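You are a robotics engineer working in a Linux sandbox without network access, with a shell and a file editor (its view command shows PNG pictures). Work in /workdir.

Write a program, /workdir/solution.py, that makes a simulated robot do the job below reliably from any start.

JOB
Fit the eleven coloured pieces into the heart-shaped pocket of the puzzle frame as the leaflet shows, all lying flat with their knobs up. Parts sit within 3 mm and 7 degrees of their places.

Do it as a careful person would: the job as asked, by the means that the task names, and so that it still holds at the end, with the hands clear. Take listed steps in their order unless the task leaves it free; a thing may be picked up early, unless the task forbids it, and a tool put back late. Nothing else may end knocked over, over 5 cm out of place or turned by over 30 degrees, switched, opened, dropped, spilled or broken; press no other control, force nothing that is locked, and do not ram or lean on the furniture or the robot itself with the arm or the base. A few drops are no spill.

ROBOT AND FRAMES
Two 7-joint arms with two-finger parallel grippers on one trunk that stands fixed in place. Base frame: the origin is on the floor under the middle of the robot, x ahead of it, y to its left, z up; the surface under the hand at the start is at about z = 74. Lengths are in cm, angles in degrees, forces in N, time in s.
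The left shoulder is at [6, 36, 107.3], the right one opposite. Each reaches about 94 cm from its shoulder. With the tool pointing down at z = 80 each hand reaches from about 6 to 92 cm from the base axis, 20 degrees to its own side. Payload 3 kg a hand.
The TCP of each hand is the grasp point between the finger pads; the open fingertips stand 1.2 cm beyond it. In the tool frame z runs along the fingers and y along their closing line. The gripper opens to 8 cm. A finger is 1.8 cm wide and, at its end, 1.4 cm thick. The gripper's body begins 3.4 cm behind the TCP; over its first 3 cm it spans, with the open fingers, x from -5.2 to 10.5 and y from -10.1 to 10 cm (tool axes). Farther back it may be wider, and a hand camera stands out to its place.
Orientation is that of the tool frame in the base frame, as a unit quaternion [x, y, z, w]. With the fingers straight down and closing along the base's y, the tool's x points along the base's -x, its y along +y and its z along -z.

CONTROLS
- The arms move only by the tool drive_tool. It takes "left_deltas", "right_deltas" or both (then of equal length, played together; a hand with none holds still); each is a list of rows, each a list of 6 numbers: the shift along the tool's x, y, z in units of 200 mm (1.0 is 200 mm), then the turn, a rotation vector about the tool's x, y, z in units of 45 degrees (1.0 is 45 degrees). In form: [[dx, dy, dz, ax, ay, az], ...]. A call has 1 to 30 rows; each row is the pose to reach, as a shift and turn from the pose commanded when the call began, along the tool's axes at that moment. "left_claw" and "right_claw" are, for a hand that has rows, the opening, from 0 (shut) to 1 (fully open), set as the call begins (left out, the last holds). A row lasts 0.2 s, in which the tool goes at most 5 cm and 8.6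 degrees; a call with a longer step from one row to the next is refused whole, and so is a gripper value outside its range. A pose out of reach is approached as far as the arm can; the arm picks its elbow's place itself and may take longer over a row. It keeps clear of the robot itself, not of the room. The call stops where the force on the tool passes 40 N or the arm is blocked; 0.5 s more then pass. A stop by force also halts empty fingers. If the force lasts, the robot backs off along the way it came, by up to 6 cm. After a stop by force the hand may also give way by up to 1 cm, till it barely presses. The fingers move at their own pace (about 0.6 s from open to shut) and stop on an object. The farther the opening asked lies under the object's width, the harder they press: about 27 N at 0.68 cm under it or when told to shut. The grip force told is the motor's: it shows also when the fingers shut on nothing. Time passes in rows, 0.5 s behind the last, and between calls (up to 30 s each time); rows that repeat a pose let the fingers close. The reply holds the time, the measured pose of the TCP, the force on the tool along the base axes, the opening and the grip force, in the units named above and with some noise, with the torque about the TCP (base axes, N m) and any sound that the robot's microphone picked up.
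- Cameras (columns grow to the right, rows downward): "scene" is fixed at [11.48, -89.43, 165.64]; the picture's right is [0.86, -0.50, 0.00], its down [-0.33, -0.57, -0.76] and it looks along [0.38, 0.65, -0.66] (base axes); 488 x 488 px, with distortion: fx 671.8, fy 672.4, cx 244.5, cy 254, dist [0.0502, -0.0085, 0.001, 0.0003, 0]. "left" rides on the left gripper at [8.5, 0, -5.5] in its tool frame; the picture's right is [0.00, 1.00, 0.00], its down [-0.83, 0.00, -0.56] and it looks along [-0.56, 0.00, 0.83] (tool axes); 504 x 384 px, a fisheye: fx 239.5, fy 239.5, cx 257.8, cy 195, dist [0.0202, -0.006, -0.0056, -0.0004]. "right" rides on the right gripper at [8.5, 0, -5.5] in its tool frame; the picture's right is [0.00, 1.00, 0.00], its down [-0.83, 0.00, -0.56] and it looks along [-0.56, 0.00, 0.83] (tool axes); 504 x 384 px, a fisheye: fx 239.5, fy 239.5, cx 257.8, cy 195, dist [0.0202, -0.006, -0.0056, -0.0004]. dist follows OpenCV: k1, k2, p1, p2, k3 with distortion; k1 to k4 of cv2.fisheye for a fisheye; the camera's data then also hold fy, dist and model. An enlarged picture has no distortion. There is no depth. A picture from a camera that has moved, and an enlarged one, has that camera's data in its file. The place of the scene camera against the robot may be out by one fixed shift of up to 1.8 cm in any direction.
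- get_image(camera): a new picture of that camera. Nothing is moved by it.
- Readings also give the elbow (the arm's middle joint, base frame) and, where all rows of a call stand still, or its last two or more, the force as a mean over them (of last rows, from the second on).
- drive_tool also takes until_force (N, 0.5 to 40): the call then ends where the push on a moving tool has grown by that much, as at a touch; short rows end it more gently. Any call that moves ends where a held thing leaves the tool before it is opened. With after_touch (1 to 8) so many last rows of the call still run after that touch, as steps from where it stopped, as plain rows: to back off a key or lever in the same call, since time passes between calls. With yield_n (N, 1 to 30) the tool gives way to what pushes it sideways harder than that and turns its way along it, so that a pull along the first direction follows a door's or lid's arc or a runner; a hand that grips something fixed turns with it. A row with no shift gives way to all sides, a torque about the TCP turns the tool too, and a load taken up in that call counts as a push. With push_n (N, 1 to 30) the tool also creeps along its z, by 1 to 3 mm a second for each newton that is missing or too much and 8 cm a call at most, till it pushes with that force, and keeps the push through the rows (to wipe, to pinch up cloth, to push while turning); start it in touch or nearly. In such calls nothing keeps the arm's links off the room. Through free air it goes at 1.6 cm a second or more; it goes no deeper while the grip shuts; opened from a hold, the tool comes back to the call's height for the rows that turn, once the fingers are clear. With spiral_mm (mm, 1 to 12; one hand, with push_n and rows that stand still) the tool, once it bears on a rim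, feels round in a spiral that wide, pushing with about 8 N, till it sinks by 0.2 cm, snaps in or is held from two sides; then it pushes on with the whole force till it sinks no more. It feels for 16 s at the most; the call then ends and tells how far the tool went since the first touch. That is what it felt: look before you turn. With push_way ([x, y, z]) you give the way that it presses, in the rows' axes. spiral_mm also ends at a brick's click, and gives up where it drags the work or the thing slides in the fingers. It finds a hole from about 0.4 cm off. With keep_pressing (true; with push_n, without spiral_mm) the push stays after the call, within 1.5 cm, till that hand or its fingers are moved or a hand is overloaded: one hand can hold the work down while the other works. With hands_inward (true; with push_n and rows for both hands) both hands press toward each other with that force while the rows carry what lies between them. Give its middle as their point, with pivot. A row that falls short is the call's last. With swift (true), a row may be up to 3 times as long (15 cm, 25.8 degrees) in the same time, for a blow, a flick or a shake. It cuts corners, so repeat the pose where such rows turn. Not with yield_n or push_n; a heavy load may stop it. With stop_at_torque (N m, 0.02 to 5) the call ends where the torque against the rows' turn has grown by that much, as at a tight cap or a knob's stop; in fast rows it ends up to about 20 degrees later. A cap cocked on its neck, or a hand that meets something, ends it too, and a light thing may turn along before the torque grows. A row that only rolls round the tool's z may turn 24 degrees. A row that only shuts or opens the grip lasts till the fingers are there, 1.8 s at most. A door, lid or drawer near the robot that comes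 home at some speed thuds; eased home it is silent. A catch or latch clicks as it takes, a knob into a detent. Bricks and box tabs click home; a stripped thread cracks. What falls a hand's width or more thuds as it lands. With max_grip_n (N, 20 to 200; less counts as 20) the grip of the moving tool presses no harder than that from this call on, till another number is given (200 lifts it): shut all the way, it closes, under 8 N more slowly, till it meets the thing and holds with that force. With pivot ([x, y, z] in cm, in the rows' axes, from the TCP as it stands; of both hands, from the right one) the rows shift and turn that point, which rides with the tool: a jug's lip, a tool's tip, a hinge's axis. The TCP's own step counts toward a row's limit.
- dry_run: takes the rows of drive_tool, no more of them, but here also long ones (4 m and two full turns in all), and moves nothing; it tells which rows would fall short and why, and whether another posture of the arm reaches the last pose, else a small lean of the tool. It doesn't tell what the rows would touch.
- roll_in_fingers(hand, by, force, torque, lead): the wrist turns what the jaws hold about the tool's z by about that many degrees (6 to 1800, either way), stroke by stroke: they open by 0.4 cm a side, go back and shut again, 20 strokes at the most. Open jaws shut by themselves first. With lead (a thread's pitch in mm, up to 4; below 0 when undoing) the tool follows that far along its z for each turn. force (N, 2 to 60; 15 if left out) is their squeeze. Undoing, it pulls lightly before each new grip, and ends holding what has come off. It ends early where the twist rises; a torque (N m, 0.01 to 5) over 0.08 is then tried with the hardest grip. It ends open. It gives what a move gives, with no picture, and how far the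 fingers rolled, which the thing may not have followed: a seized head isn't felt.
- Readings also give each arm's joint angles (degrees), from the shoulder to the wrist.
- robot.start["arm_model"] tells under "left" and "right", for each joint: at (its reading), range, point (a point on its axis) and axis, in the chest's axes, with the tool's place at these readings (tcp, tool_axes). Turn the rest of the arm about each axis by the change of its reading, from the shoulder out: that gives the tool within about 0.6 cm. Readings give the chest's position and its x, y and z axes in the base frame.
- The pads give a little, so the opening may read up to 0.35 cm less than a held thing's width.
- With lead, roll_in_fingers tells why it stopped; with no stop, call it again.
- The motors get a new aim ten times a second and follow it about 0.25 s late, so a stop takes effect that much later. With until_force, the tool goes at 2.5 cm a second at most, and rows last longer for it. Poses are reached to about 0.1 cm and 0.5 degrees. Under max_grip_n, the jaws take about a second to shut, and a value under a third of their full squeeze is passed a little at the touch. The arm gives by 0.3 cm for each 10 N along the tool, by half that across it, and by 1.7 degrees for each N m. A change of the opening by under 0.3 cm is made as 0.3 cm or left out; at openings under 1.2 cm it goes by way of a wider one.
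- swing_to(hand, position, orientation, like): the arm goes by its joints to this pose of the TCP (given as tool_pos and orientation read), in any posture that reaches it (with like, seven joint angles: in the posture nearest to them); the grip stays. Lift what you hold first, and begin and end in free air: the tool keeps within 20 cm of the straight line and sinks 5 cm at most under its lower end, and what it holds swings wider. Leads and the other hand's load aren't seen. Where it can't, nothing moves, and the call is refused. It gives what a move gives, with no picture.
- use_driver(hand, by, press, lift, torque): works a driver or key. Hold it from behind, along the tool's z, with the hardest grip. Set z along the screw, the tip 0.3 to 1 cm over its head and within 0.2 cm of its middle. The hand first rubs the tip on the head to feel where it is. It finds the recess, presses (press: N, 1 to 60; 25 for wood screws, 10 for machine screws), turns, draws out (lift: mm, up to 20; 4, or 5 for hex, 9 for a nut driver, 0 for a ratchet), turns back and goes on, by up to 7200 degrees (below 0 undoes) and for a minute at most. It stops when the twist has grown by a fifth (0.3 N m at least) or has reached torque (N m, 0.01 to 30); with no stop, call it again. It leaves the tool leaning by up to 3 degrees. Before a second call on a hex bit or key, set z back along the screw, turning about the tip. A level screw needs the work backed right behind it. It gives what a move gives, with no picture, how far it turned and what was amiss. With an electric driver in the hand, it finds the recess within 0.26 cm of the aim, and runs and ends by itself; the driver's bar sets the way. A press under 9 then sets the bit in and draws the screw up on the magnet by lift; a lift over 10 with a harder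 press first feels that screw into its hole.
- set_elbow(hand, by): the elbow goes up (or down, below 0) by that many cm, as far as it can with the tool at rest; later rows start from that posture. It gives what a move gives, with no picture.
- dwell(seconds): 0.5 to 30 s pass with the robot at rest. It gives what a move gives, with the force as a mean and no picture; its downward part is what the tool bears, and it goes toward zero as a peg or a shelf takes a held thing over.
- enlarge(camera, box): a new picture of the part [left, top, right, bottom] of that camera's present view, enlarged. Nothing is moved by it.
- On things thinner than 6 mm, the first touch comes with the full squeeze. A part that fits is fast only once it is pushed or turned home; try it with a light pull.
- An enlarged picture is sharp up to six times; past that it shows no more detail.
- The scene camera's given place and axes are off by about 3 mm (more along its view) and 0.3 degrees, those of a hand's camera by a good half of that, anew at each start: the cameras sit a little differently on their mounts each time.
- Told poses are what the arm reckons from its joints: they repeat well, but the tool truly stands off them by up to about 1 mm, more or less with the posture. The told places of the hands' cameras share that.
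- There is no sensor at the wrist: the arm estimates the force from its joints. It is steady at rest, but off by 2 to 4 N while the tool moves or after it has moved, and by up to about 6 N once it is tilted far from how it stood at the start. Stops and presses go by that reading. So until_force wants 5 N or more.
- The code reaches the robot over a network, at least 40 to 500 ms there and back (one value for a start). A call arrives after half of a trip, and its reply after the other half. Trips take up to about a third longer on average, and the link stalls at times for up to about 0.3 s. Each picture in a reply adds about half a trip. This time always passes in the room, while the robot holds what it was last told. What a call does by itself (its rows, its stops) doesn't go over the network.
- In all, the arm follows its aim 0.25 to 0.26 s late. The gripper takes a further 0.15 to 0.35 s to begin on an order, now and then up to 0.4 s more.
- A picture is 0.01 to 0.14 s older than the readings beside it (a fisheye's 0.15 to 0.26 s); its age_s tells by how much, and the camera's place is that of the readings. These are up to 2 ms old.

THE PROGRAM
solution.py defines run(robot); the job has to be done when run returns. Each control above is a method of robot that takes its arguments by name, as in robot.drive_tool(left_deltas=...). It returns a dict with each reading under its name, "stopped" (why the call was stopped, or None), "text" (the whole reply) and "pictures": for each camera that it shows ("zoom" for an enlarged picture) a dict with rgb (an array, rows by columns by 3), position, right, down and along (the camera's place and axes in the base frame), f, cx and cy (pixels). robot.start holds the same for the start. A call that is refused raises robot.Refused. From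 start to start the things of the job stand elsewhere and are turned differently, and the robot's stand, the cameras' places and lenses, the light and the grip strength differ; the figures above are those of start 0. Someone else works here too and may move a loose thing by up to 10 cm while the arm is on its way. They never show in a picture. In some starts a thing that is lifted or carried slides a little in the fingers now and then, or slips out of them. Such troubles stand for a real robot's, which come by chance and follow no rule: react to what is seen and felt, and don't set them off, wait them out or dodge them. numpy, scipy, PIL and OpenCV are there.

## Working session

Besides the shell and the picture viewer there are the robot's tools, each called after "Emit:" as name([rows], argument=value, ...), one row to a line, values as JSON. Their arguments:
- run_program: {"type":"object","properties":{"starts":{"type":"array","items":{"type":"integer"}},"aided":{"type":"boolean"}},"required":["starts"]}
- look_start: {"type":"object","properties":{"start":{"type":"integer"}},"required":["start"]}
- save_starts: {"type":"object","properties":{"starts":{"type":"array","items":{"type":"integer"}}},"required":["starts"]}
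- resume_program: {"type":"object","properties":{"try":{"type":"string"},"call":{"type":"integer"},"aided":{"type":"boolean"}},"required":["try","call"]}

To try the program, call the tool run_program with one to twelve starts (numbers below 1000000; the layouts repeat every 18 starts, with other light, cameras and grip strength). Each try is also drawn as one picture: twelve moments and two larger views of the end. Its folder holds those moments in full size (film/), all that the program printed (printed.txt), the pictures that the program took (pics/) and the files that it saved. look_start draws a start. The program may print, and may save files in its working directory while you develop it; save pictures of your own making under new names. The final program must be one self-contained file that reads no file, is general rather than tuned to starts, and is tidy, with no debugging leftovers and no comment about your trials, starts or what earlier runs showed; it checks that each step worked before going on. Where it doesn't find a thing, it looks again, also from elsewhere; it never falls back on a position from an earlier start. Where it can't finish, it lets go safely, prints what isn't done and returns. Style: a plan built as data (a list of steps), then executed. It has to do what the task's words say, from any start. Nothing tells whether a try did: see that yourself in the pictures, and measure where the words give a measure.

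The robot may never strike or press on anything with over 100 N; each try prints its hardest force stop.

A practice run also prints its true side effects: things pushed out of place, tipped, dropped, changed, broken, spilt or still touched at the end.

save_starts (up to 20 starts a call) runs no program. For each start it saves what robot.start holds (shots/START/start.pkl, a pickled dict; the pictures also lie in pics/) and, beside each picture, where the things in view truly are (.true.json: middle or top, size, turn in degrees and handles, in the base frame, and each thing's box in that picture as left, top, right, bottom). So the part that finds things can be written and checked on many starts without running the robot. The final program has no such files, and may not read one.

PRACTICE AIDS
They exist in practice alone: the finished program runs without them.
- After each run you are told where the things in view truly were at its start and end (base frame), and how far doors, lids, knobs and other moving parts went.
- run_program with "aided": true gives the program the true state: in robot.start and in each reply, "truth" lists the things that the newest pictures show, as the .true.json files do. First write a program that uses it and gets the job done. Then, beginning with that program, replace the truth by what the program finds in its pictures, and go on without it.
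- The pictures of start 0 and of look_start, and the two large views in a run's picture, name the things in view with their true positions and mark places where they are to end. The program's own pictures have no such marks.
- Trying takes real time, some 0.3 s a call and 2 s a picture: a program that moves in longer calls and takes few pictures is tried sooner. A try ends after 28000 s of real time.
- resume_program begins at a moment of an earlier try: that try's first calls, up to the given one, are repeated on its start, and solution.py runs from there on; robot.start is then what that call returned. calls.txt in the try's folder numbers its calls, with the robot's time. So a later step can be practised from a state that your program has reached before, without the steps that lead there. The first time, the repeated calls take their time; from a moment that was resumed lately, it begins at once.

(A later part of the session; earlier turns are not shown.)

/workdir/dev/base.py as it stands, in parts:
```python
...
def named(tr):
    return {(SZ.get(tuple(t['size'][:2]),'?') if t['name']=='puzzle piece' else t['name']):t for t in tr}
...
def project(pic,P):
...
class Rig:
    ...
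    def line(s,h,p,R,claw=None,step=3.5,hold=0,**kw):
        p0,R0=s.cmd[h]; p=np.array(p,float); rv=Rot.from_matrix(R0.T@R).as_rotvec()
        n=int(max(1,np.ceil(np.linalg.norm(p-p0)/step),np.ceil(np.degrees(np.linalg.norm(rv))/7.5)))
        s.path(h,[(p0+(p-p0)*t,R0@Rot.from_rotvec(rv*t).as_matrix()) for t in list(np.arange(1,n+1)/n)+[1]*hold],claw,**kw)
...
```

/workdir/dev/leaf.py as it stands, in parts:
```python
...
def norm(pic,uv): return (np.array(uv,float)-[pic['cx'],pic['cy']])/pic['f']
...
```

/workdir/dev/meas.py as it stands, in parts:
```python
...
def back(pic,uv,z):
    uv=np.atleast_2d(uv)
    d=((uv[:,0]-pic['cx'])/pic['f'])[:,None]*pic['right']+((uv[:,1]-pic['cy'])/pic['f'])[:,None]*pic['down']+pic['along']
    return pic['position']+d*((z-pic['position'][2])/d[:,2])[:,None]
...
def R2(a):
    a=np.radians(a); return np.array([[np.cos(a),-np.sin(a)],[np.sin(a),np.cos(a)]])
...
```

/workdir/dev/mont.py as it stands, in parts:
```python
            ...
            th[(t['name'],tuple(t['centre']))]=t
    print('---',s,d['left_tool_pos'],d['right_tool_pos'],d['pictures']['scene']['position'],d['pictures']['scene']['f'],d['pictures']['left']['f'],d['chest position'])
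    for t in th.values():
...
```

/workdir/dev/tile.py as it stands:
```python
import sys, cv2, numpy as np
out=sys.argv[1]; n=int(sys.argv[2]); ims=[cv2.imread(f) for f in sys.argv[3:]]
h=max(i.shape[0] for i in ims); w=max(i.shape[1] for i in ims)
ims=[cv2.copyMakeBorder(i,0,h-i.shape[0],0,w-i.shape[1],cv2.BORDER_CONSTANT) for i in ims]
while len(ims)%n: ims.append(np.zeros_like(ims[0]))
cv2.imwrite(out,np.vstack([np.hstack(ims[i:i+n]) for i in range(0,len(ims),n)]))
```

Emit:
run_program(starts=[24,23,25,27,28,29,31,34], aided=true)

```text
start 24: the program ran to its end; ended at 7 s after 6 calls; force stops 0; side effects: none; picture: runs/009_start24/film.png
truly, at the start (base frame, cm): puzzle frame middle [75.6, -10.1, 74.9], turned -90.0 degrees; puzzle piece middle [90.3, 11.9, 75.5], turned -40.0 degrees; puzzle piece middle [75.3, -40.9, 75.5], turned -103.0 degrees; puzzle piece middle [76.7, 18.3, 75.5], turned 78.0 degrees; puzzle piece middle [76.0, -30.0, 75.5], turned -158.0 degrees; puzzle piece middle [84.9, -37.0, 75.5], turned -139.0 degrees; puzzle piece middle [64.5, -28.3, 75.5], turned -80.0 degrees; puzzle piece middle [63.0, 9.5, 75.5], turned 163.0 degrees; puzzle piece middle [66.1, -41.1, 75.5], turned -20.0 degrees; puzzle piece middle [63.6, 24.3, 75.5], turned -59.0 degrees; puzzle piece middle [85.6, 21.3, 75.5], turned -128.0 degrees; puzzle piece middle [75.1, 31.1, 75.5], turned 89.0 degrees
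truly, at the end (base frame, cm): puzzle frame middle [75.6, -10.1, 74.9], turned -90.0 degrees; puzzle piece middle [90.3, 11.9, 75.5], turned -40.0 degrees; puzzle piece middle [75.3, -40.9, 75.5], turned -103.0 degrees; puzzle piece middle [76.7, 18.3, 75.5], turned 78.0 degrees; puzzle piece middle [76.0, -30.0, 75.5], turned -158.0 degrees; puzzle piece middle [84.9, -37.0, 75.5], turned -139.0 degrees; puzzle piece middle [64.5, -28.3, 75.5], turned -80.0 degrees; puzzle piece middle [63.0, 9.5, 75.5], turned 163.0 degrees; puzzle piece middle [66.1, -41.1, 75.5], turned -20.0 degrees; puzzle piece middle [63.6, 24.3, 75.5], turned -59.0 degrees; puzzle piece middle [85.6, 21.3, 75.5], turned -128.0 degrees; puzzle piece middle [75.1, 31.1, 75.5], turned 89.0 degrees; leaflet middle [100.4, -14.4, 87.3], turned -88.0 degrees

start 23: the program ran to its end; ended at 8 s after 6 calls; force stops 0; side effects: none; picture: runs/009_start23/film.png
truly, at the start (base frame, cm): puzzle frame middle [69.4, -8.6, 74.9], turned -91.0 degrees; puzzle piece middle [86.0, 17.5, 75.5], turned 61.0 degrees; puzzle piece middle [74.8, -50.7, 75.5], turned -123.0 degrees; puzzle piece middle [66.8, 31.5, 75.5], turned 83.0 degrees; puzzle piece middle [75.9, -38.5, 75.5], turned 120.0 degrees; puzzle piece middle [84.6, -31.0, 75.5], turned 11.0 degrees; puzzle piece middle [56.6, -31.0, 75.5], turned 40.0 degrees; puzzle piece middle [72.6, 12.3, 75.5], turned -134.0 degrees; puzzle piece middle [61.0, -41.3, 75.5], turned -61.0 degrees; puzzle piece middle [84.8, 4.1, 75.5], turned 176.0 degrees; puzzle piece middle [70.2, 23.2, 75.5], turned 88.0 degrees; puzzle piece middle [50.9, 7.5, 75.5], turned -113.0 degrees
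truly, at the end (base frame, cm): puzzle frame middle [69.4, -8.6, 74.9], turned -91.0 degrees; puzzle piece middle [86.0, 17.5, 75.5], turned 61.0 degrees; puzzle piece middle [74.8, -50.7, 75.5], turned -123.0 degrees; puzzle piece middle [66.8, 31.5, 75.5], turned 83.0 degrees; puzzle piece middle [75.9, -38.5, 75.5], turned 120.0 degrees; puzzle piece middle [84.6, -31.0, 75.5], turned 11.0 degrees; puzzle piece middle [56.6, -31.0, 75.5], turned 40.0 degrees; puzzle piece middle [72.6, 12.3, 75.5], turned -134.0 degrees; puzzle piece middle [61.0, -41.3, 75.5], turned -61.0 degrees; puzzle piece middle [84.8, 4.1, 75.5], turned 176.0 degrees; puzzle piece middle [70.2, 23.2, 75.5], turned 88.0 degrees; puzzle piece middle [50.9, 7.5, 75.5], turned -113.0 degrees; leaflet middle [101.6, -10.3, 87.3], turned -89.0 degrees

start 25: the program ran to its end; ended at 7 s after 6 calls; force stops 0; side effects: none; picture: runs/009_start25/film.png
truly, at the start (base frame, cm): puzzle frame middle [71.4, 4.2, 74.9], turned -97.0 degrees; puzzle piece middle [74.8, 25.8, 75.5], turned 169.0 degrees; puzzle piece middle [70.9, -22.8, 75.5], turned 168.0 degrees; puzzle piece middle [43.4, 20.5, 75.5], turned 102.0 degrees; puzzle piece middle [75.6, -34.9, 75.5], turned 47.0 degrees; puzzle piece middle [53.8, -28.2, 75.5], turned 16.0 degrees; puzzle piece middle [59.8, -18.0, 75.5], turned -36.0 degrees; puzzle piece middle [94.3, 27.9, 75.5], turned -11.0 degrees; puzzle piece middle [51.5, 0.7, 75.5], turned 154.0 degrees; puzzle piece middle [81.8, 43.8, 75.5], turned 93.0 degrees; puzzle piece middle [55.9, 41.5, 75.5], turned -119.0 degrees; puzzle piece middle [59.7, 29.1, 75.5], turned -75.0 degrees; leaflet middle [96.4, -1.6, 87.3], turned -87.0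 degrees
truly, at the end (base frame, cm): puzzle frame middle [71.4, 4.2, 74.9], turned -97.0 degrees; puzzle piece middle [74.8, 25.8, 75.5], turned 169.0 degrees; puzzle piece middle [70.9, -22.8, 75.5], turned 168.0 degrees; puzzle piece middle [43.4, 20.5, 75.5], turned 102.0 degrees; puzzle piece middle [75.6, -34.9, 75.5], turned 47.0 degrees; puzzle piece middle [53.8, -28.2, 75.5], turned 16.0 degrees; puzzle piece middle [59.8, -18.0, 75.5], turned -36.0 degrees; puzzle piece middle [94.3, 27.9, 75.5], turned -11.0 degrees; puzzle piece middle [51.5, 0.7, 75.5], turned 154.0 degrees; puzzle piece middle [81.8, 43.8, 75.5], turned 93.0 degrees; puzzle piece middle [55.9, 41.5, 75.5], turned -119.0 degrees; puzzle piece middle [59.7, 29.1, 75.5], turned -75.0 degrees; leaflet middle [96.4, -1.6, 87.3], turned -87.0 degrees

start 27: the program ran to its end; ended at 7 s after 6 calls; force stops 0; side effects: none; picture: runs/009_start27/film.png
truly, at the start (base frame, cm): puzzle frame middle [62.3, -0.2, 74.9], turned 88.0 degrees; puzzle piece middle [84.1, 26.8, 75.5], turned -162.0 degrees; puzzle piece middle [79.6, -30.6, 75.5], turned -1.0 degrees; puzzle piece middle [59.9, 37.4, 75.5], turned 9.0 degrees; puzzle piece middle [66.7, -38.6, 75.5], turned -89.0 degrees; puzzle piece middle [78.8, -22.4, 75.5], turned -101.0 degrees; puzzle piece middle [42.9, -12.8, 75.5], turned 170.0 degrees; puzzle piece middle [42.6, 25.4, 75.5], turned 101.0 degrees; puzzle piece middle [57.5, -22.6, 75.5], turned -45.0 degrees; puzzle piece middle [79.6, 8.5, 75.5], turned 155.0 degrees; puzzle piece middle [58.7, 24.8, 75.5], turned 59.0 degrees; puzzle piece middle [71.6, 33.2, 75.5], turned 33.0 degrees
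truly, at the end (base frame, cm): puzzle frame middle [62.3, -0.2, 74.9], turned 88.0 degrees; puzzle piece middle [84.1, 26.8, 75.5], turned -162.0 degrees; puzzle piece middle [79.6, -30.6, 75.5], turned -1.0 degrees; puzzle piece middle [59.9, 37.4, 75.5], turned 9.0 degrees; puzzle piece middle [66.7, -38.6, 75.5], turned -89.0 degrees; puzzle piece middle [78.8, -22.4, 75.5], turned -101.0 degrees; puzzle piece middle [42.9, -12.8, 75.5], turned 170.0 degrees; puzzle piece middle [42.6, 25.4, 75.5], turned 101.0 degrees; puzzle piece middle [57.5, -22.6, 75.5], turned -45.0 degrees; puzzle piece middle [79.6, 8.5, 75.5], turned 155.0 degrees; puzzle piece middle [58.7, 24.8, 75.5], turned 59.0 degrees; puzzle piece middle [71.6, 33.2, 75.5], turned 33.0 degrees; leaflet middle [96.3, -3.9, 87.3], turned -90.0 degrees

start 28: the program ran to its end; ended at 8 s after 6 calls; force stops 0; side effects: none; picture: runs/009_start28/film.png
truly, at the start (base frame, cm): puzzle frame middle [68.6, -2.6, 74.9], turned -179.0 degrees; puzzle piece middle [75.2, 17.5, 75.5], turned 143.0 degrees; puzzle piece middle [77.2, -39.0, 75.5], turned -126.0 degrees; puzzle piece middle [54.2, 12.5, 75.5], turned -77.0 degrees; puzzle piece middle [66.4, -22.0, 75.5], turned -143.0 degrees; puzzle piece middle [60.2, -34.5, 75.5], turned 63.0 degrees; puzzle piece middle [49.2, -50.8, 75.5], turned -4.0 degrees; puzzle piece middle [85.8, 10.5, 75.5], turned 178.0 degrees; puzzle piece middle [41.6, -31.5, 75.5], turned 175.0 degrees; puzzle piece middle [57.8, 26.9, 75.5], turned 92.0 degrees; puzzle piece middle [68.3, 25.3, 75.5], turned -1.0 degrees; puzzle piece middle [85.8, 18.5, 75.5], turned 51.0 degrees; leaflet middle [93.4, -20.1, 87.3], turned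 -87.0 degrees
truly, at the end (base frame, cm): puzzle frame middle [68.6, -2.6, 74.9], turned -179.0 degrees; puzzle piece middle [75.2, 17.5, 75.5], turned 143.0 degrees; puzzle piece middle [77.2, -39.0, 75.5], turned -126.0 degrees; puzzle piece middle [54.2, 12.5, 75.5], turned -77.0 degrees; puzzle piece middle [66.4, -22.0, 75.5], turned -143.0 degrees; puzzle piece middle [60.2, -34.5, 75.5], turned 63.0 degrees; puzzle piece middle [49.2, -50.8, 75.5], turned -4.0 degrees; puzzle piece middle [85.8, 10.5, 75.5], turned 178.0 degrees; puzzle piece middle [41.6, -31.5, 75.5], turned 175.0 degrees; puzzle piece middle [57.8, 26.9, 75.5], turned 92.0 degrees; puzzle piece middle [68.3, 25.3, 75.5], turned -1.0 degrees; puzzle piece middle [85.8, 18.5, 75.5], turned 51.0 degrees; leaflet middle [93.4, -20.1, 87.3], turned -87.0 degrees

start 29: the program ran to its end; ended at 8 s after 6 calls; force stops 0; side effects: none; picture: runs/009_start29/film.png
truly, at the start (base frame, cm): puzzle frame middle [76.8, -2.5, 74.9], turned -93.0 degrees; puzzle piece middle [83.0, 22.0, 75.5], turned -118.0 degrees; puzzle piece middle [74.6, -36.9, 75.5], turned -150.0 degrees; puzzle piece middle [63.1, 14.7, 75.5], turned -178.0 degrees; puzzle piece middle [65.7, -20.5, 75.5], turned 42.0 degrees; puzzle piece middle [75.9, -25.0, 75.5], turned -103.0 degrees; puzzle piece middle [54.3, -14.2, 75.5], turned -150.0 degrees; puzzle piece middle [73.6, 23.1, 75.5], turned 163.0 degrees; puzzle piece middle [62.6, -31.7, 75.5], turned -40.0 degrees; puzzle piece middle [54.3, 18.5, 75.5], turned 74.0 degrees; puzzle piece middle [68.1, 34.6, 75.5], turned -42.0 degrees; puzzle piece middle [92.9, 35.6, 75.5], turned -166.0 degrees
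truly, at the end (base frame, cm): puzzle frame middle [76.8, -2.5, 74.9], turned -93.0 degrees; puzzle piece middle [83.0, 22.0, 75.5], turned -118.0 degrees; puzzle piece middle [74.6, -36.9, 75.5], turned -150.0 degrees; puzzle piece middle [63.1, 14.7, 75.5], turned -178.0 degrees; puzzle piece middle [65.7, -20.5, 75.5], turned 42.0 degrees; puzzle piece middle [75.9, -25.0, 75.5], turned -103.0 degrees; puzzle piece middle [54.3, -14.2, 75.5], turned -150.0 degrees; puzzle piece middle [73.6, 23.1, 75.5], turned 163.0 degrees; puzzle piece middle [62.6, -31.7, 75.5], turned -40.0 degrees; puzzle piece middle [54.3, 18.5, 75.5], turned 74.0 degrees; puzzle piece middle [68.1, 34.6, 75.5], turned -42.0 degrees; puzzle piece middle [92.9, 35.6, 75.5], turned -166.0 degrees; leaflet middle [101.7, 2.3, 87.3], turned -89.0 degrees

start 31: the program ran to its end; ended at 6 s after 6 calls; force stops 0; side effects: none; picture: runs/009_start31/film.png
truly, at the start (base frame, cm): puzzle frame middle [75.3, 6.2, 74.9], turned -88.0 degrees; puzzle piece middle [73.6, 40.1, 75.5], turned 27.0 degrees; puzzle piece middle [87.4, -11.6, 75.5], turned 11.0 degrees; puzzle piece middle [53.4, 15.5, 75.5], turned -175.0 degrees; puzzle piece middle [75.2, -12.6, 75.5], turned -112.0 degrees; puzzle piece middle [74.4, -29.1, 75.5], turned -119.0 degrees; puzzle piece middle [50.5, -29.6, 75.5], turned -32.0 degrees; puzzle piece middle [75.1, 32.2, 75.5], turned -9.0 degrees; puzzle piece middle [51.8, -10.4, 75.5], turned -115.0 degrees; puzzle piece middle [71.5, 24.2, 75.5], turned -126.0 degrees; puzzle piece middle [81.3, 45.0, 75.5], turned -25.0 degrees; puzzle piece middle [61.2, 40.5, 75.5], turned -59.0 degrees
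truly, at the end (base frame, cm): puzzle frame middle [75.3, 6.2, 74.9], turned -88.0 degrees; puzzle piece middle [73.6, 40.1, 75.5], turned 27.0 degrees; puzzle piece middle [87.4, -11.6, 75.5], turned 11.0 degrees; puzzle piece middle [53.4, 15.5, 75.5], turned -175.0 degrees; puzzle piece middle [75.2, -12.6, 75.5], turned -112.0 degrees; puzzle piece middle [74.4, -29.1, 75.5], turned -119.0 degrees; puzzle piece middle [50.5, -29.6, 75.5], turned -32.0 degrees; puzzle piece middle [75.1, 32.2, 75.5], turned -9.0 degrees; puzzle piece middle [51.8, -10.4, 75.5], turned -115.0 degrees; puzzle piece middle [71.5, 24.2, 75.5], turned -126.0 degrees; puzzle piece middle [81.3, 45.0, 75.5], turned -25.0 degrees; puzzle piece middle [61.2, 40.5, 75.5], turned -59.0 degrees; leaflet middle [99.1, 15.8, 87.3], turned -85.0 degrees

start 34: the program ran to its end; ended at 5 s after 6 calls; force stops 0; side effects: none; picture: runs/009_start34/film.png
truly, at the start (base frame, cm): puzzle frame middle [63.9, -10.9, 74.9], turned -92.0 degrees; puzzle piece middle [92.4, 18.7, 75.5], turned 121.0 degrees; puzzle piece middle [80.0, -38.6, 75.5], turned -178.0 degrees; puzzle piece middle [56.1, 5.4, 75.5], turned 41.0 degrees; puzzle piece middle [70.0, -31.1, 75.5], turned -178.0 degrees; puzzle piece middle [78.1, -30.1, 75.5], turned -109.0 degrees; puzzle piece middle [59.7, -34.7, 75.5], turned -77.0 degrees; puzzle piece middle [47.6, -2.8, 75.5], turned 114.0 degrees; puzzle piece middle [41.5, -34.7, 75.5], turned 141.0 degrees; puzzle piece middle [57.0, 20.0, 75.5], turned -169.0 degrees; puzzle piece middle [77.9, 13.2, 75.5], turned -179.0 degrees; puzzle piece middle [64.8, 9.6, 75.5], turned -80.0 degrees
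truly, at the end (base frame, cm): puzzle frame middle [63.9, -10.9, 74.9], turned -92.0 degrees; puzzle piece middle [92.4, 18.7, 75.5], turned 121.0 degrees; puzzle piece middle [80.0, -38.6, 75.5], turned -178.0 degrees; puzzle piece middle [56.1, 5.4, 75.5], turned 41.0 degrees; puzzle piece middle [70.0, -31.1, 75.5], turned -178.0 degrees; puzzle piece middle [78.1, -30.1, 75.5], turned -109.0 degrees; puzzle piece middle [59.7, -34.7, 75.5], turned -77.0 degrees; puzzle piece middle [47.6, -2.8, 75.5], turned 114.0 degrees; puzzle piece middle [41.5, -34.7, 75.5], turned 141.0 degrees; puzzle piece middle [57.0, 20.0, 75.5], turned -169.0 degrees; puzzle piece middle [77.9, 13.2, 75.5], turned -179.0 degrees; puzzle piece middle [64.8, 9.6, 75.5], turned -80.0 degrees; leaflet middle [94.7, -11.2, 87.3], turned -86.0 degrees
```

```bash
cd /workdir; ls runs; cat > dev/handprof.py <<'E'
from meas import *
import glob
L=[e for e in pickle.load(open(glob.glob('/workdir/runs/*_start24/log.pkl')[0],'rb')) if e['tag']=='hand']
out=[]
for k,e in enumerate(L):
    p=np.array(e['read']['right_tool_pos']); R=Rot.from_quat(e['read']['right_orientation']).as_matrix(); S=18
    a=np.arange(-18,18,1/S); z=np.arange(-32,4,1/S); A,Z=np.meshgrid(a,z)
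    P=p+A.reshape(-1,1)*R[:,k]+Z.reshape(-1,1)*R[:,2]
    uv=project(e['pic'],P).reshape(A.shape+(2,)).astype(np.float32)
    im=cv2.remap(e['pic']['rgb'],uv[...,0],uv[...,1],cv2.INTER_LINEAR)
    for v in range(-15,16,5): cv2.line(im,((v+18)*S,0),((v+18)*S,999),(255,255,0),1); cv2.putText(im,str(v),((v+18)*S+2,12),0,.45,(255,0,0),1)
    for v in range(-30,1,5): cv2.line(im,(0,(v+32)*S),(999,(v+32)*S),(255,255,0),1); cv2.putText(im,str(v),(2,(v+32)*S-2),0,.45,(255,0,0),1)
    out.append(im)
cv2.imwrite('/workdir/dev/t.png',np.hstack(out)[...,::-1])
E
cd dev; python3 handprof.py
```

```text
002_start1
003_start16
004_start1
005_start1
006_start1
007_start1
008_start1
009_start23
009_start24
009_start25
009_start27
009_start28
009_start29
009_start31
009_start34Traceback (most recent call last):
  File "/workdir/dev/handprof.py", line 14, in <module>
    cv2.imwrite('/workdir/dev/t.png',np.hstack(out)[...,::-1])
                                     ~~~~~~~~~^^^^^
    return _nx.concatenate(arrs, 1, dtype=dtype, casting=casting)
           ~~~~~~~~~~~~~~~^^^^^^^^^^^^^^^^^^^^^^^^^^^^^^^^^^^^^^^
ValueError: need at least one array to concatenate
```

View /workdir/dev/t.png

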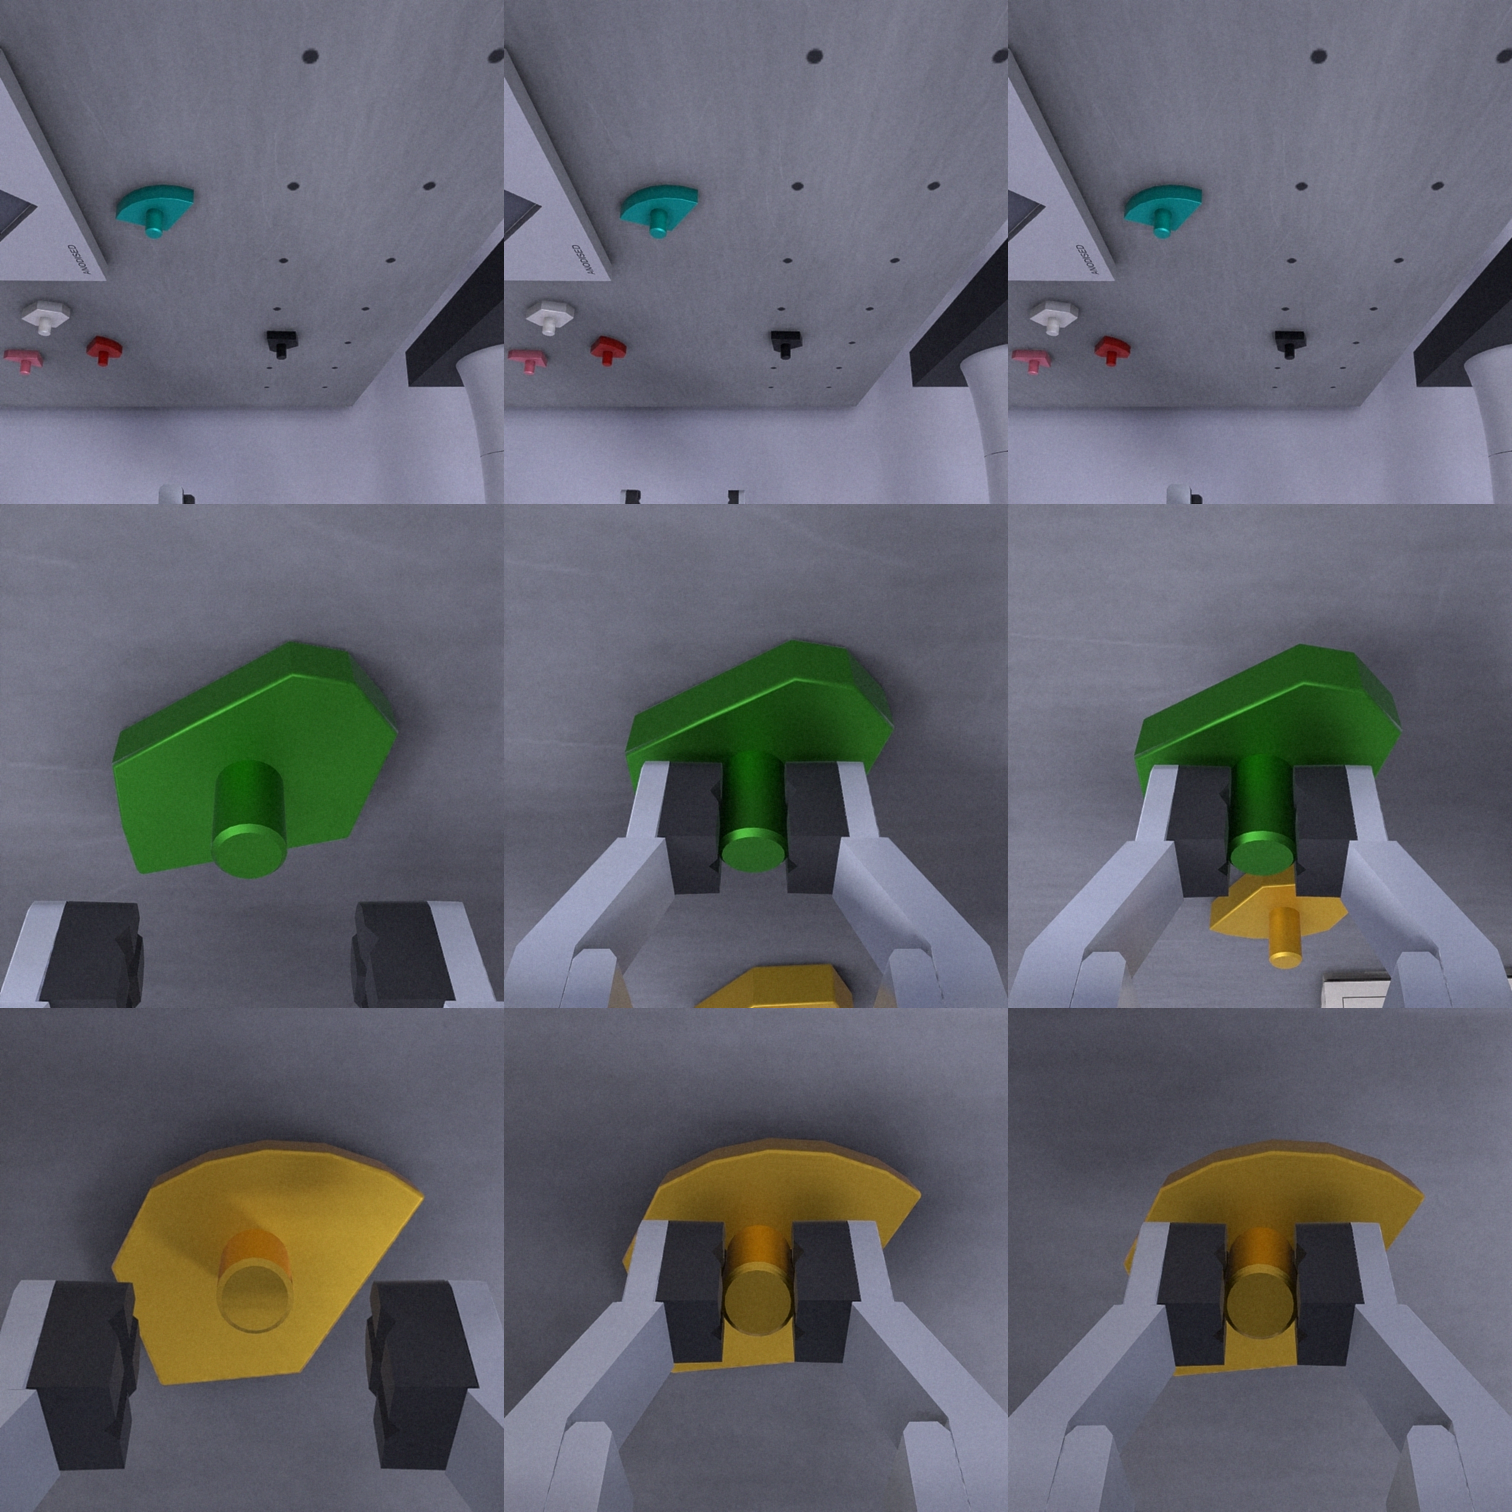

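Emit:
run_program(starts=[6], aided=true)

```text
start 6: the program ran to its end; ended at 17 s after 10 calls; force stops 0; side effects: none; picture: runs/010_start6/film.png
truly, at the start (base frame, cm): puzzle frame middle [75.6, -10.1, 74.9], turned -90.0 degrees; puzzle piece middle [90.3, 12.0, 75.5], turned -40.0 degrees; puzzle piece middle [75.3, -40.9, 75.5], turned -103.0 degrees; puzzle piece middle [76.7, 18.3, 75.5], turned 78.0 degrees; puzzle piece middle [76.0, -30.0, 75.5], turned -158.0 degrees; puzzle piece middle [84.9, -37.0, 75.5], turned -139.0 degrees; puzzle piece middle [64.5, -28.3, 75.5], turned -80.0 degrees; puzzle piece middle [63.0, 9.6, 75.5], turned 163.0 degrees; puzzle piece middle [66.1, -41.1, 75.5], turned -20.0 degrees; puzzle piece middle [63.6, 24.3, 75.5], turned -59.0 degrees; puzzle piece middle [85.6, 21.4, 75.5], turned -128.0 degrees; puzzle piece middle [75.1, 31.1, 75.5], turned 89.0 degrees
truly, at the end (base frame, cm): puzzle frame middle [75.6, -10.1, 74.9], turned -90.0 degrees; puzzle piece middle [90.3, 12.0, 75.5], turned -40.0 degrees; puzzle piece middle [75.3, -40.9, 75.5], turned -103.0 degrees; puzzle piece middle [76.7, 18.3, 75.5], turned 78.0 degrees; puzzle piece middle [76.0, -30.0, 75.5], turned -158.0 degrees; puzzle piece middle [84.9, -37.0, 75.5], turned -139.0 degrees; puzzle piece middle [64.5, -28.3, 75.5], turned -80.0 degrees; puzzle piece middle [63.0, 9.6, 75.5], turned 163.0 degrees; puzzle piece middle [66.1, -41.1, 75.5], turned -20.0 degrees; puzzle piece middle [63.6, 24.3, 75.5], turned -59.0 degrees; puzzle piece middle [85.6, 21.4, 75.5], turned -128.0 degrees; puzzle piece middle [75.1, 31.1, 75.5], turned 89.0 degrees; leaflet middle [100.4, -14.3, 87.3], turned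 -88.0 degrees
```

```bash
cd /workdir/dev; sed -i 's/_start24/_start6/' handprof.py; python3 handprof.py; python3 tile.py t2.png 4 ../runs/009_start34/pics/00[1-9]_{left,right}.png ../runs/009_start24/pics/00[1-9]_{left,right}.png
```

```text
(no output)
```

View /workdir/dev/t.png

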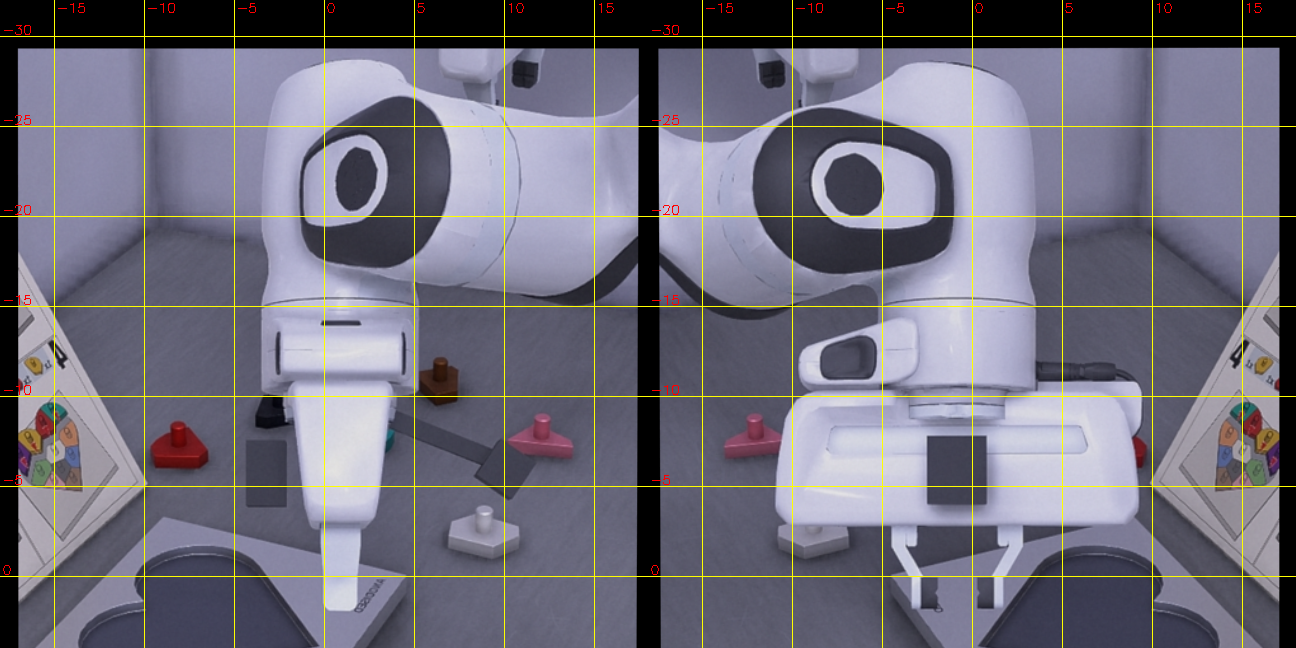

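View /workdir/dev/t2.png

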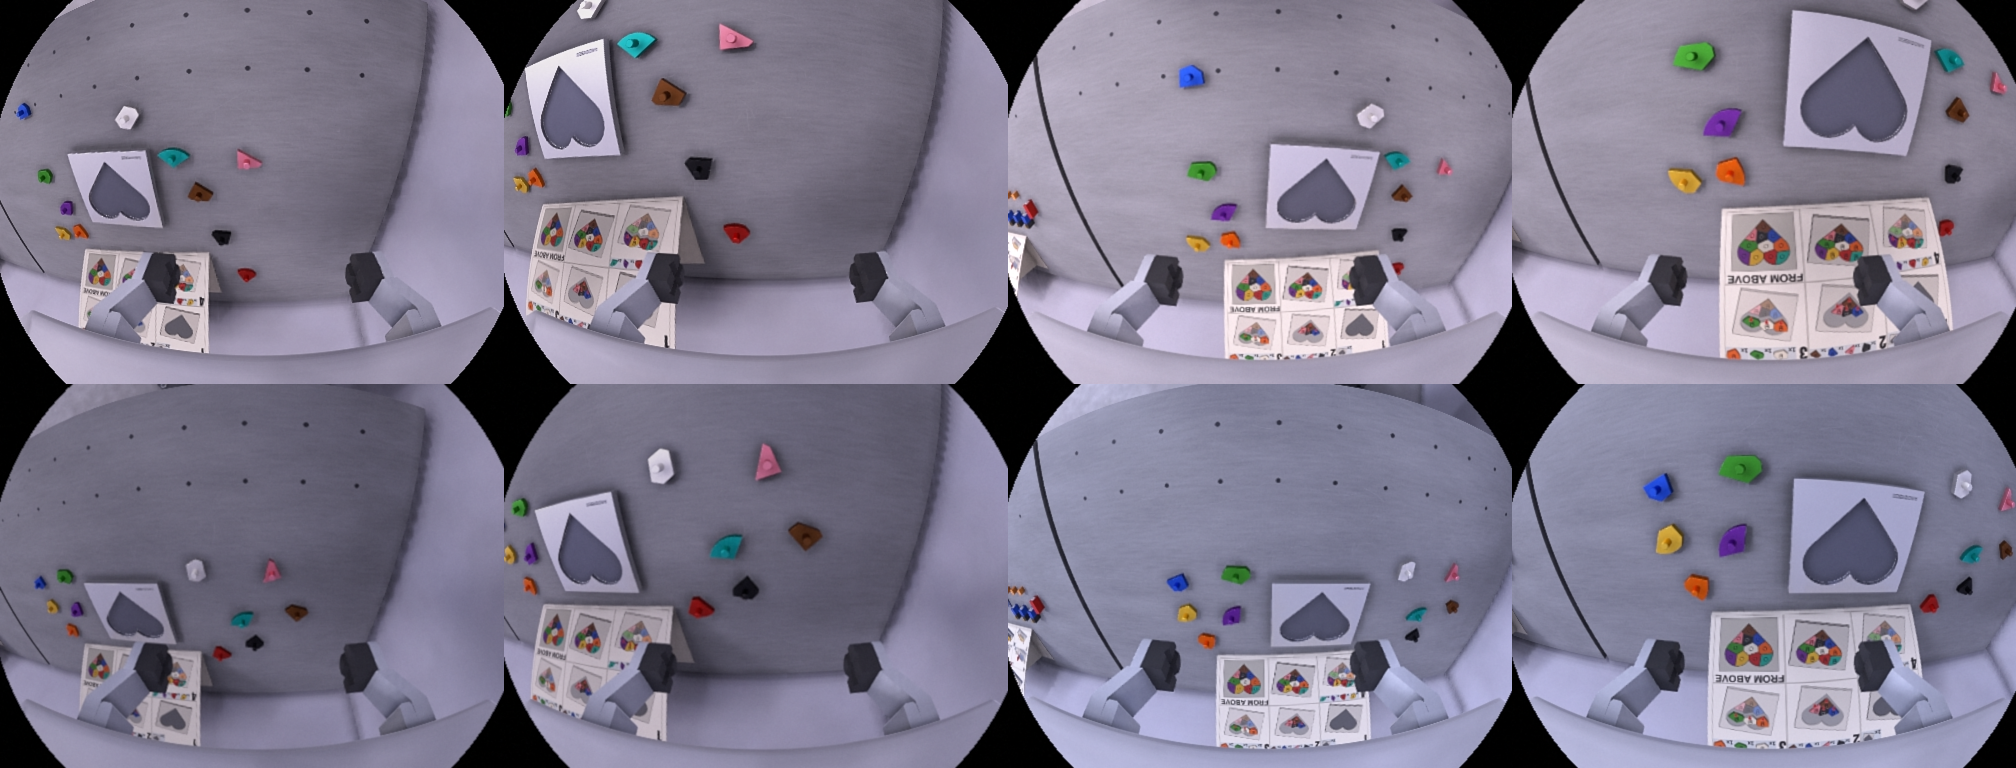

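```bash
cd /workdir/dev; cat > col.py <<'E'
from meas import *
import glob
np.set_printoptions(suppress=True,linewidth=170,precision=2)
C={}; tiles=[]
for f in sorted(glob.glob('/workdir/runs/009*/log.pkl')):
    L=pickle.load(open(f,'rb')); T={}
    for e in L: T.update(named(e['read']['truth']))
    for k,e in enumerate(L):
        pic=e['pic']; S=4
        X,Y=np.meshgrid(np.arange(25,120,1/S),np.arange(-75,75,1/S),indexing='ij')
        uv=project(pic,np.c_[X.ravel(),Y.ravel(),np.full(X.size,74.6)]).reshape(X.shape+(2,)).astype(np.float32)
        im=cv2.remap(pic['rgb'],uv[...,0],uv[...,1],cv2.INTER_LINEAR)
        if k==2 or (k==0 and 0): tiles.append(im[::-1,::-1])
        for n,t in T.items():
            if t['name']!='puzzle piece': continue
            c=np.array(t['centre'][:2]); d=np.hypot(X-c[0],Y-c[1])
            u=project(pic,np.r_[c,75])[0]
            if not(15<u[1]<245 and np.hypot(u[0]-258,u[1]-195)<235): continue
            a=np.median(im[d<1.5],0); b=np.median(im[(d>4.5)&(d<8)],0)
            C.setdefault(n,[]).append(a/b)
    pic=L[3]['pic']
    t=T['leaflet']; c=np.r_[t['centre'][:2],74]; R=R2(t['yaw'])
for n,v in C.items():
    v=np.array(v); ch=v/v.mean(1,keepdims=True); print('%-7s'%n,len(v),np.median(v,0),'chroma',np.median(ch,0),ch.std(0),'lum',np.percentile(v.mean(1),[0,50,100]))
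cv2.imwrite('t.png',np.vstack([np.hstack(tiles[i:i+3]+[tiles[0]*0]*(3-len(tiles[i:i+3]))) for i in (0,3,6)])[...,::-1])
# pocket depth from the rim close-ups
L=[e for e in pickle.load(open('/workdir/runs/005_start1/log.pkl','rb')) if e['tag']=='rim']
for k,top,bot in ((0,(244,362),(244,311)),(5,(243,264),(243,217))):
    pic=L[k]['pic']; P=back(pic,np.array([top],float),75.96)[0]
    zs=np.arange(74.5,75.9,.01); uv=project(pic,np.c_[np.tile(P[:2],(len(zs),1)),zs]); print('depth',75.96-zs[np.abs(uv[:,1]-bot[1]).argmin()])
# leaflet lean from its drawn rectangle
pic=[e for e in pickle.load(open('/workdir/runs/005_start1/log.pkl','rb')) if e['tag']=='leaf'][1]['pic']
uv=np.array([[88.5,95.5],[412,88.5],[421.5,394.5],[89.5,399.5]]); rect=np.array([[10.6,-9.9,0],[-10.6,-9.9,0],[-10.6,9.9,0],[10.6,9.9,0]])
_,rv,tv=cv2.solvePnP(rect,uv,np.array([[pic['f'],0,pic['cx']],[0,pic['f'],pic['cy']],[0,0,1]]),None)
print('leaflet up axis',np.stack([pic['right'],pic['down'],pic['along']],1)@cv2.Rodrigues(rv)[0][:,1], 'foot',back(pic,np.array([[30,63.],[500,52]]),74.05))
E
python3 col.py
cat > lp.py <<'E'
import numpy as np, pickle, itertools
from scipy.optimize import linprog
d=pickle.load(open('pieces.pkl','rb')); M,K,H=d['M'],d['K'],d['HEART']
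names=list(M)
def edges(P):
    D=np.roll(P,-1,0)-P; L=np.linalg.norm(D,axis=1); return P,D/L[:,None],np.c_[D[:,1],-D[:,0]]/L[:,None],L
con=[]  # (a,b,point,normal)
for a in names:
    P,T,N,L=edges(M[a]+K[a])
    for i in range(len(P)):
        m=P[i]+T[i]*L[i]/2; other=None
        for b in names:
            if b==a: continue
            Q,_,Nb,_=edges(M[b]+K[b])
            if (((m+N[i]*.2-Q)*Nb).sum(1)<0).all(): other=b
        for p in (P[i],P[i]+T[i]*L[i]): con.append((a,other,p,N[i]))
def row(a,p,n): r=p-K[a]; return np.array([n[0],n[1],n[1]*r[0]-n[0]*r[1]])
def solve(order,g=.06,lim=.13):
    nv=11*7+1; A=[];B=[]; ix=lambda a,e:order.index(a)*7+3*e
    for a,b,p,n in con:
        r=np.zeros(nv); r[ix(a,0):ix(a,0)+3]=row(a,p,n)
        if b: r[ix(b,0):ix(b,0)+3]=-row(b,p,n)
        A.append(r);B.append(g)
        if b is None or order.index(b)<order.index(a):
            r=np.zeros(nv); r[ix(a,1):ix(a,1)+3]=row(a,p,n); r[order.index(a)*7+6]=1
            if b: r[ix(b,0):ix(b,0)+3]=-row(b,p,n)
            A.append(r);B.append(g)
    for k in range(11): r=np.zeros(nv); r[-1]=1; r[k*7+6]=-1; A.append(r);B.append(0)
    c=np.zeros(nv); c[-1]=-10; c[6:77:7]=-1
    r=linprog(c,A,B,bounds=([(-lim,lim)]*2+[(-.02,.02)]+[(-.4,.4)]*2+[(-.02,.02)]+[(0,.2)])*11+[(0,1)])
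    return r.x[-1],r.x[:77].reshape(11,7)
np.set_printoptions(suppress=True,precision=2,linewidth=150)
res=[]
for p3 in itertools.permutations(['orange','white','green']):
  for p4 in itertools.permutations(['yellow','red','purple','teal']):
    o=['brown','blue','black','pink']+list(p3)+list(p4); m,x=solve(o); res.append((m+.01*x[:,6].sum(),o,x))
res.sort(key=lambda r:-r[0])
for m,o,x in res[:3]+res[-1:]: print(o[4:],x[:,6]*10)
m,o,x=res[0]
for a,r in zip(o,x): print(a,r*[10,10,57,10,10,57,10])
E
python3 lp.py
```

```text
yellow  25 [1.41 1.09 0.34] chroma [1.49 1.16 0.34] [0.03 0.01 0.03] lum [0.87 0.94 1.03]
teal    25 [0.11 1.   0.9 ] chroma [0.16 1.48 1.35] [0.03 0.02 0.02] lum [0.58 0.66 0.94]
purple  26 [0.65 0.29 0.88] chroma [1.08 0.45 1.46] [0.01 0.03 0.02] lum [0.55 0.61 0.71]
green   20 [0.38 0.93 0.27] chroma [0.73 1.75 0.52] [0.01 0.03 0.02] lum [0.48 0.52 0.67]
white   23 [1.58 1.57 1.5 ] chroma [1.02 1.01 0.96] [0.01 0.01 0.01] lum [1.39 1.56 1.63]
blue    19 [0.23 0.44 1.14] chroma [0.35 0.76 1.87] [0.04 0.03 0.06] lum [0.56 0.59 0.72]
black   24 [0.17 0.17 0.2 ] chroma [0.95 0.94 1.11] [0.02 0.02 0.02] lum [0.16 0.18 0.26]
brown   22 [0.62 0.36 0.17] chroma [1.63 0.93 0.45] [0.03 0.01 0.03] lum [0.33 0.38 0.5 ]
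red     21 [1.16 0.2  0.18] chroma [2.23 0.4  0.37] [0.07 0.03 0.03] lum [0.47 0.5  0.54]
orange  25 [1.48 0.6  0.13] chroma [2.01 0.82 0.18] [0.07 0.02 0.06] lum [0.69 0.74 0.87]
pink    24 [1.34 0.72 0.79] chroma [1.41 0.76 0.83] [0.07 0.04 0.03] lum [0.77 0.96 1.15]
depth 0.9099999999997124
depth 0.8899999999997021
leaflet up axis [0.5  0.01 0.87] foot [[ 84.98 -20.74  74.05]
 [ 84.54  -4.13  74.05]]
['orange', 'white', 'green', 'purple', 'teal', 'yellow', 'red'] [2.   2.   2.   2.   2.   2.   1.3  1.32 1.31 0.94 0.94]
['orange', 'white', 'green', 'purple', 'yellow', 'teal', 'red'] [2.   2.   2.   2.   2.   2.   1.3  1.32 0.94 1.31 0.94]
['orange', 'white', 'green', 'purple', 'teal', 'red', 'yellow'] [2.   2.   2.   2.   2.   2.   1.3  1.32 1.31 0.94 0.94]
['white', 'green', 'orange', 'teal', 'yellow', 'purple', 'red'] [2.   2.   2.   2.   2.   1.11 0.78 1.31 1.02 0.78 0.78]
brown [-0.   -0.89 -0.   -1.77  4.   -0.    2.  ]
blue [-0.03 -0.85 -0.   -1.77  4.   -0.    2.  ]
black [-0.63 -1.3  -0.    4.    4.   -1.14  2.  ]
pink [-0.43 -1.1  -0.38  1.32  3.51 -0.    2.  ]
orange [ 0.38 -1.3  -0.    0.86  4.   -1.14  2.  ]
white [-0.25 -0.69 -0.    1.72  4.   -1.14  2.  ]
green [-0.48 -1.3   0.86  0.95  4.    1.14  1.3 ]
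purple [ 0.71 -0.68 -1.14 -1.19 -0.11  0.86  1.32]
teal [-0.83 -1.3  -0.    4.   -0.25 -0.    1.31]
yellow [ 0.15 -1.3  -0.    0.15 -0.36 -0.    0.94]
red [-1.3  -0.54 -0.07 -0.18 -0.32 -0.    0.94]
```

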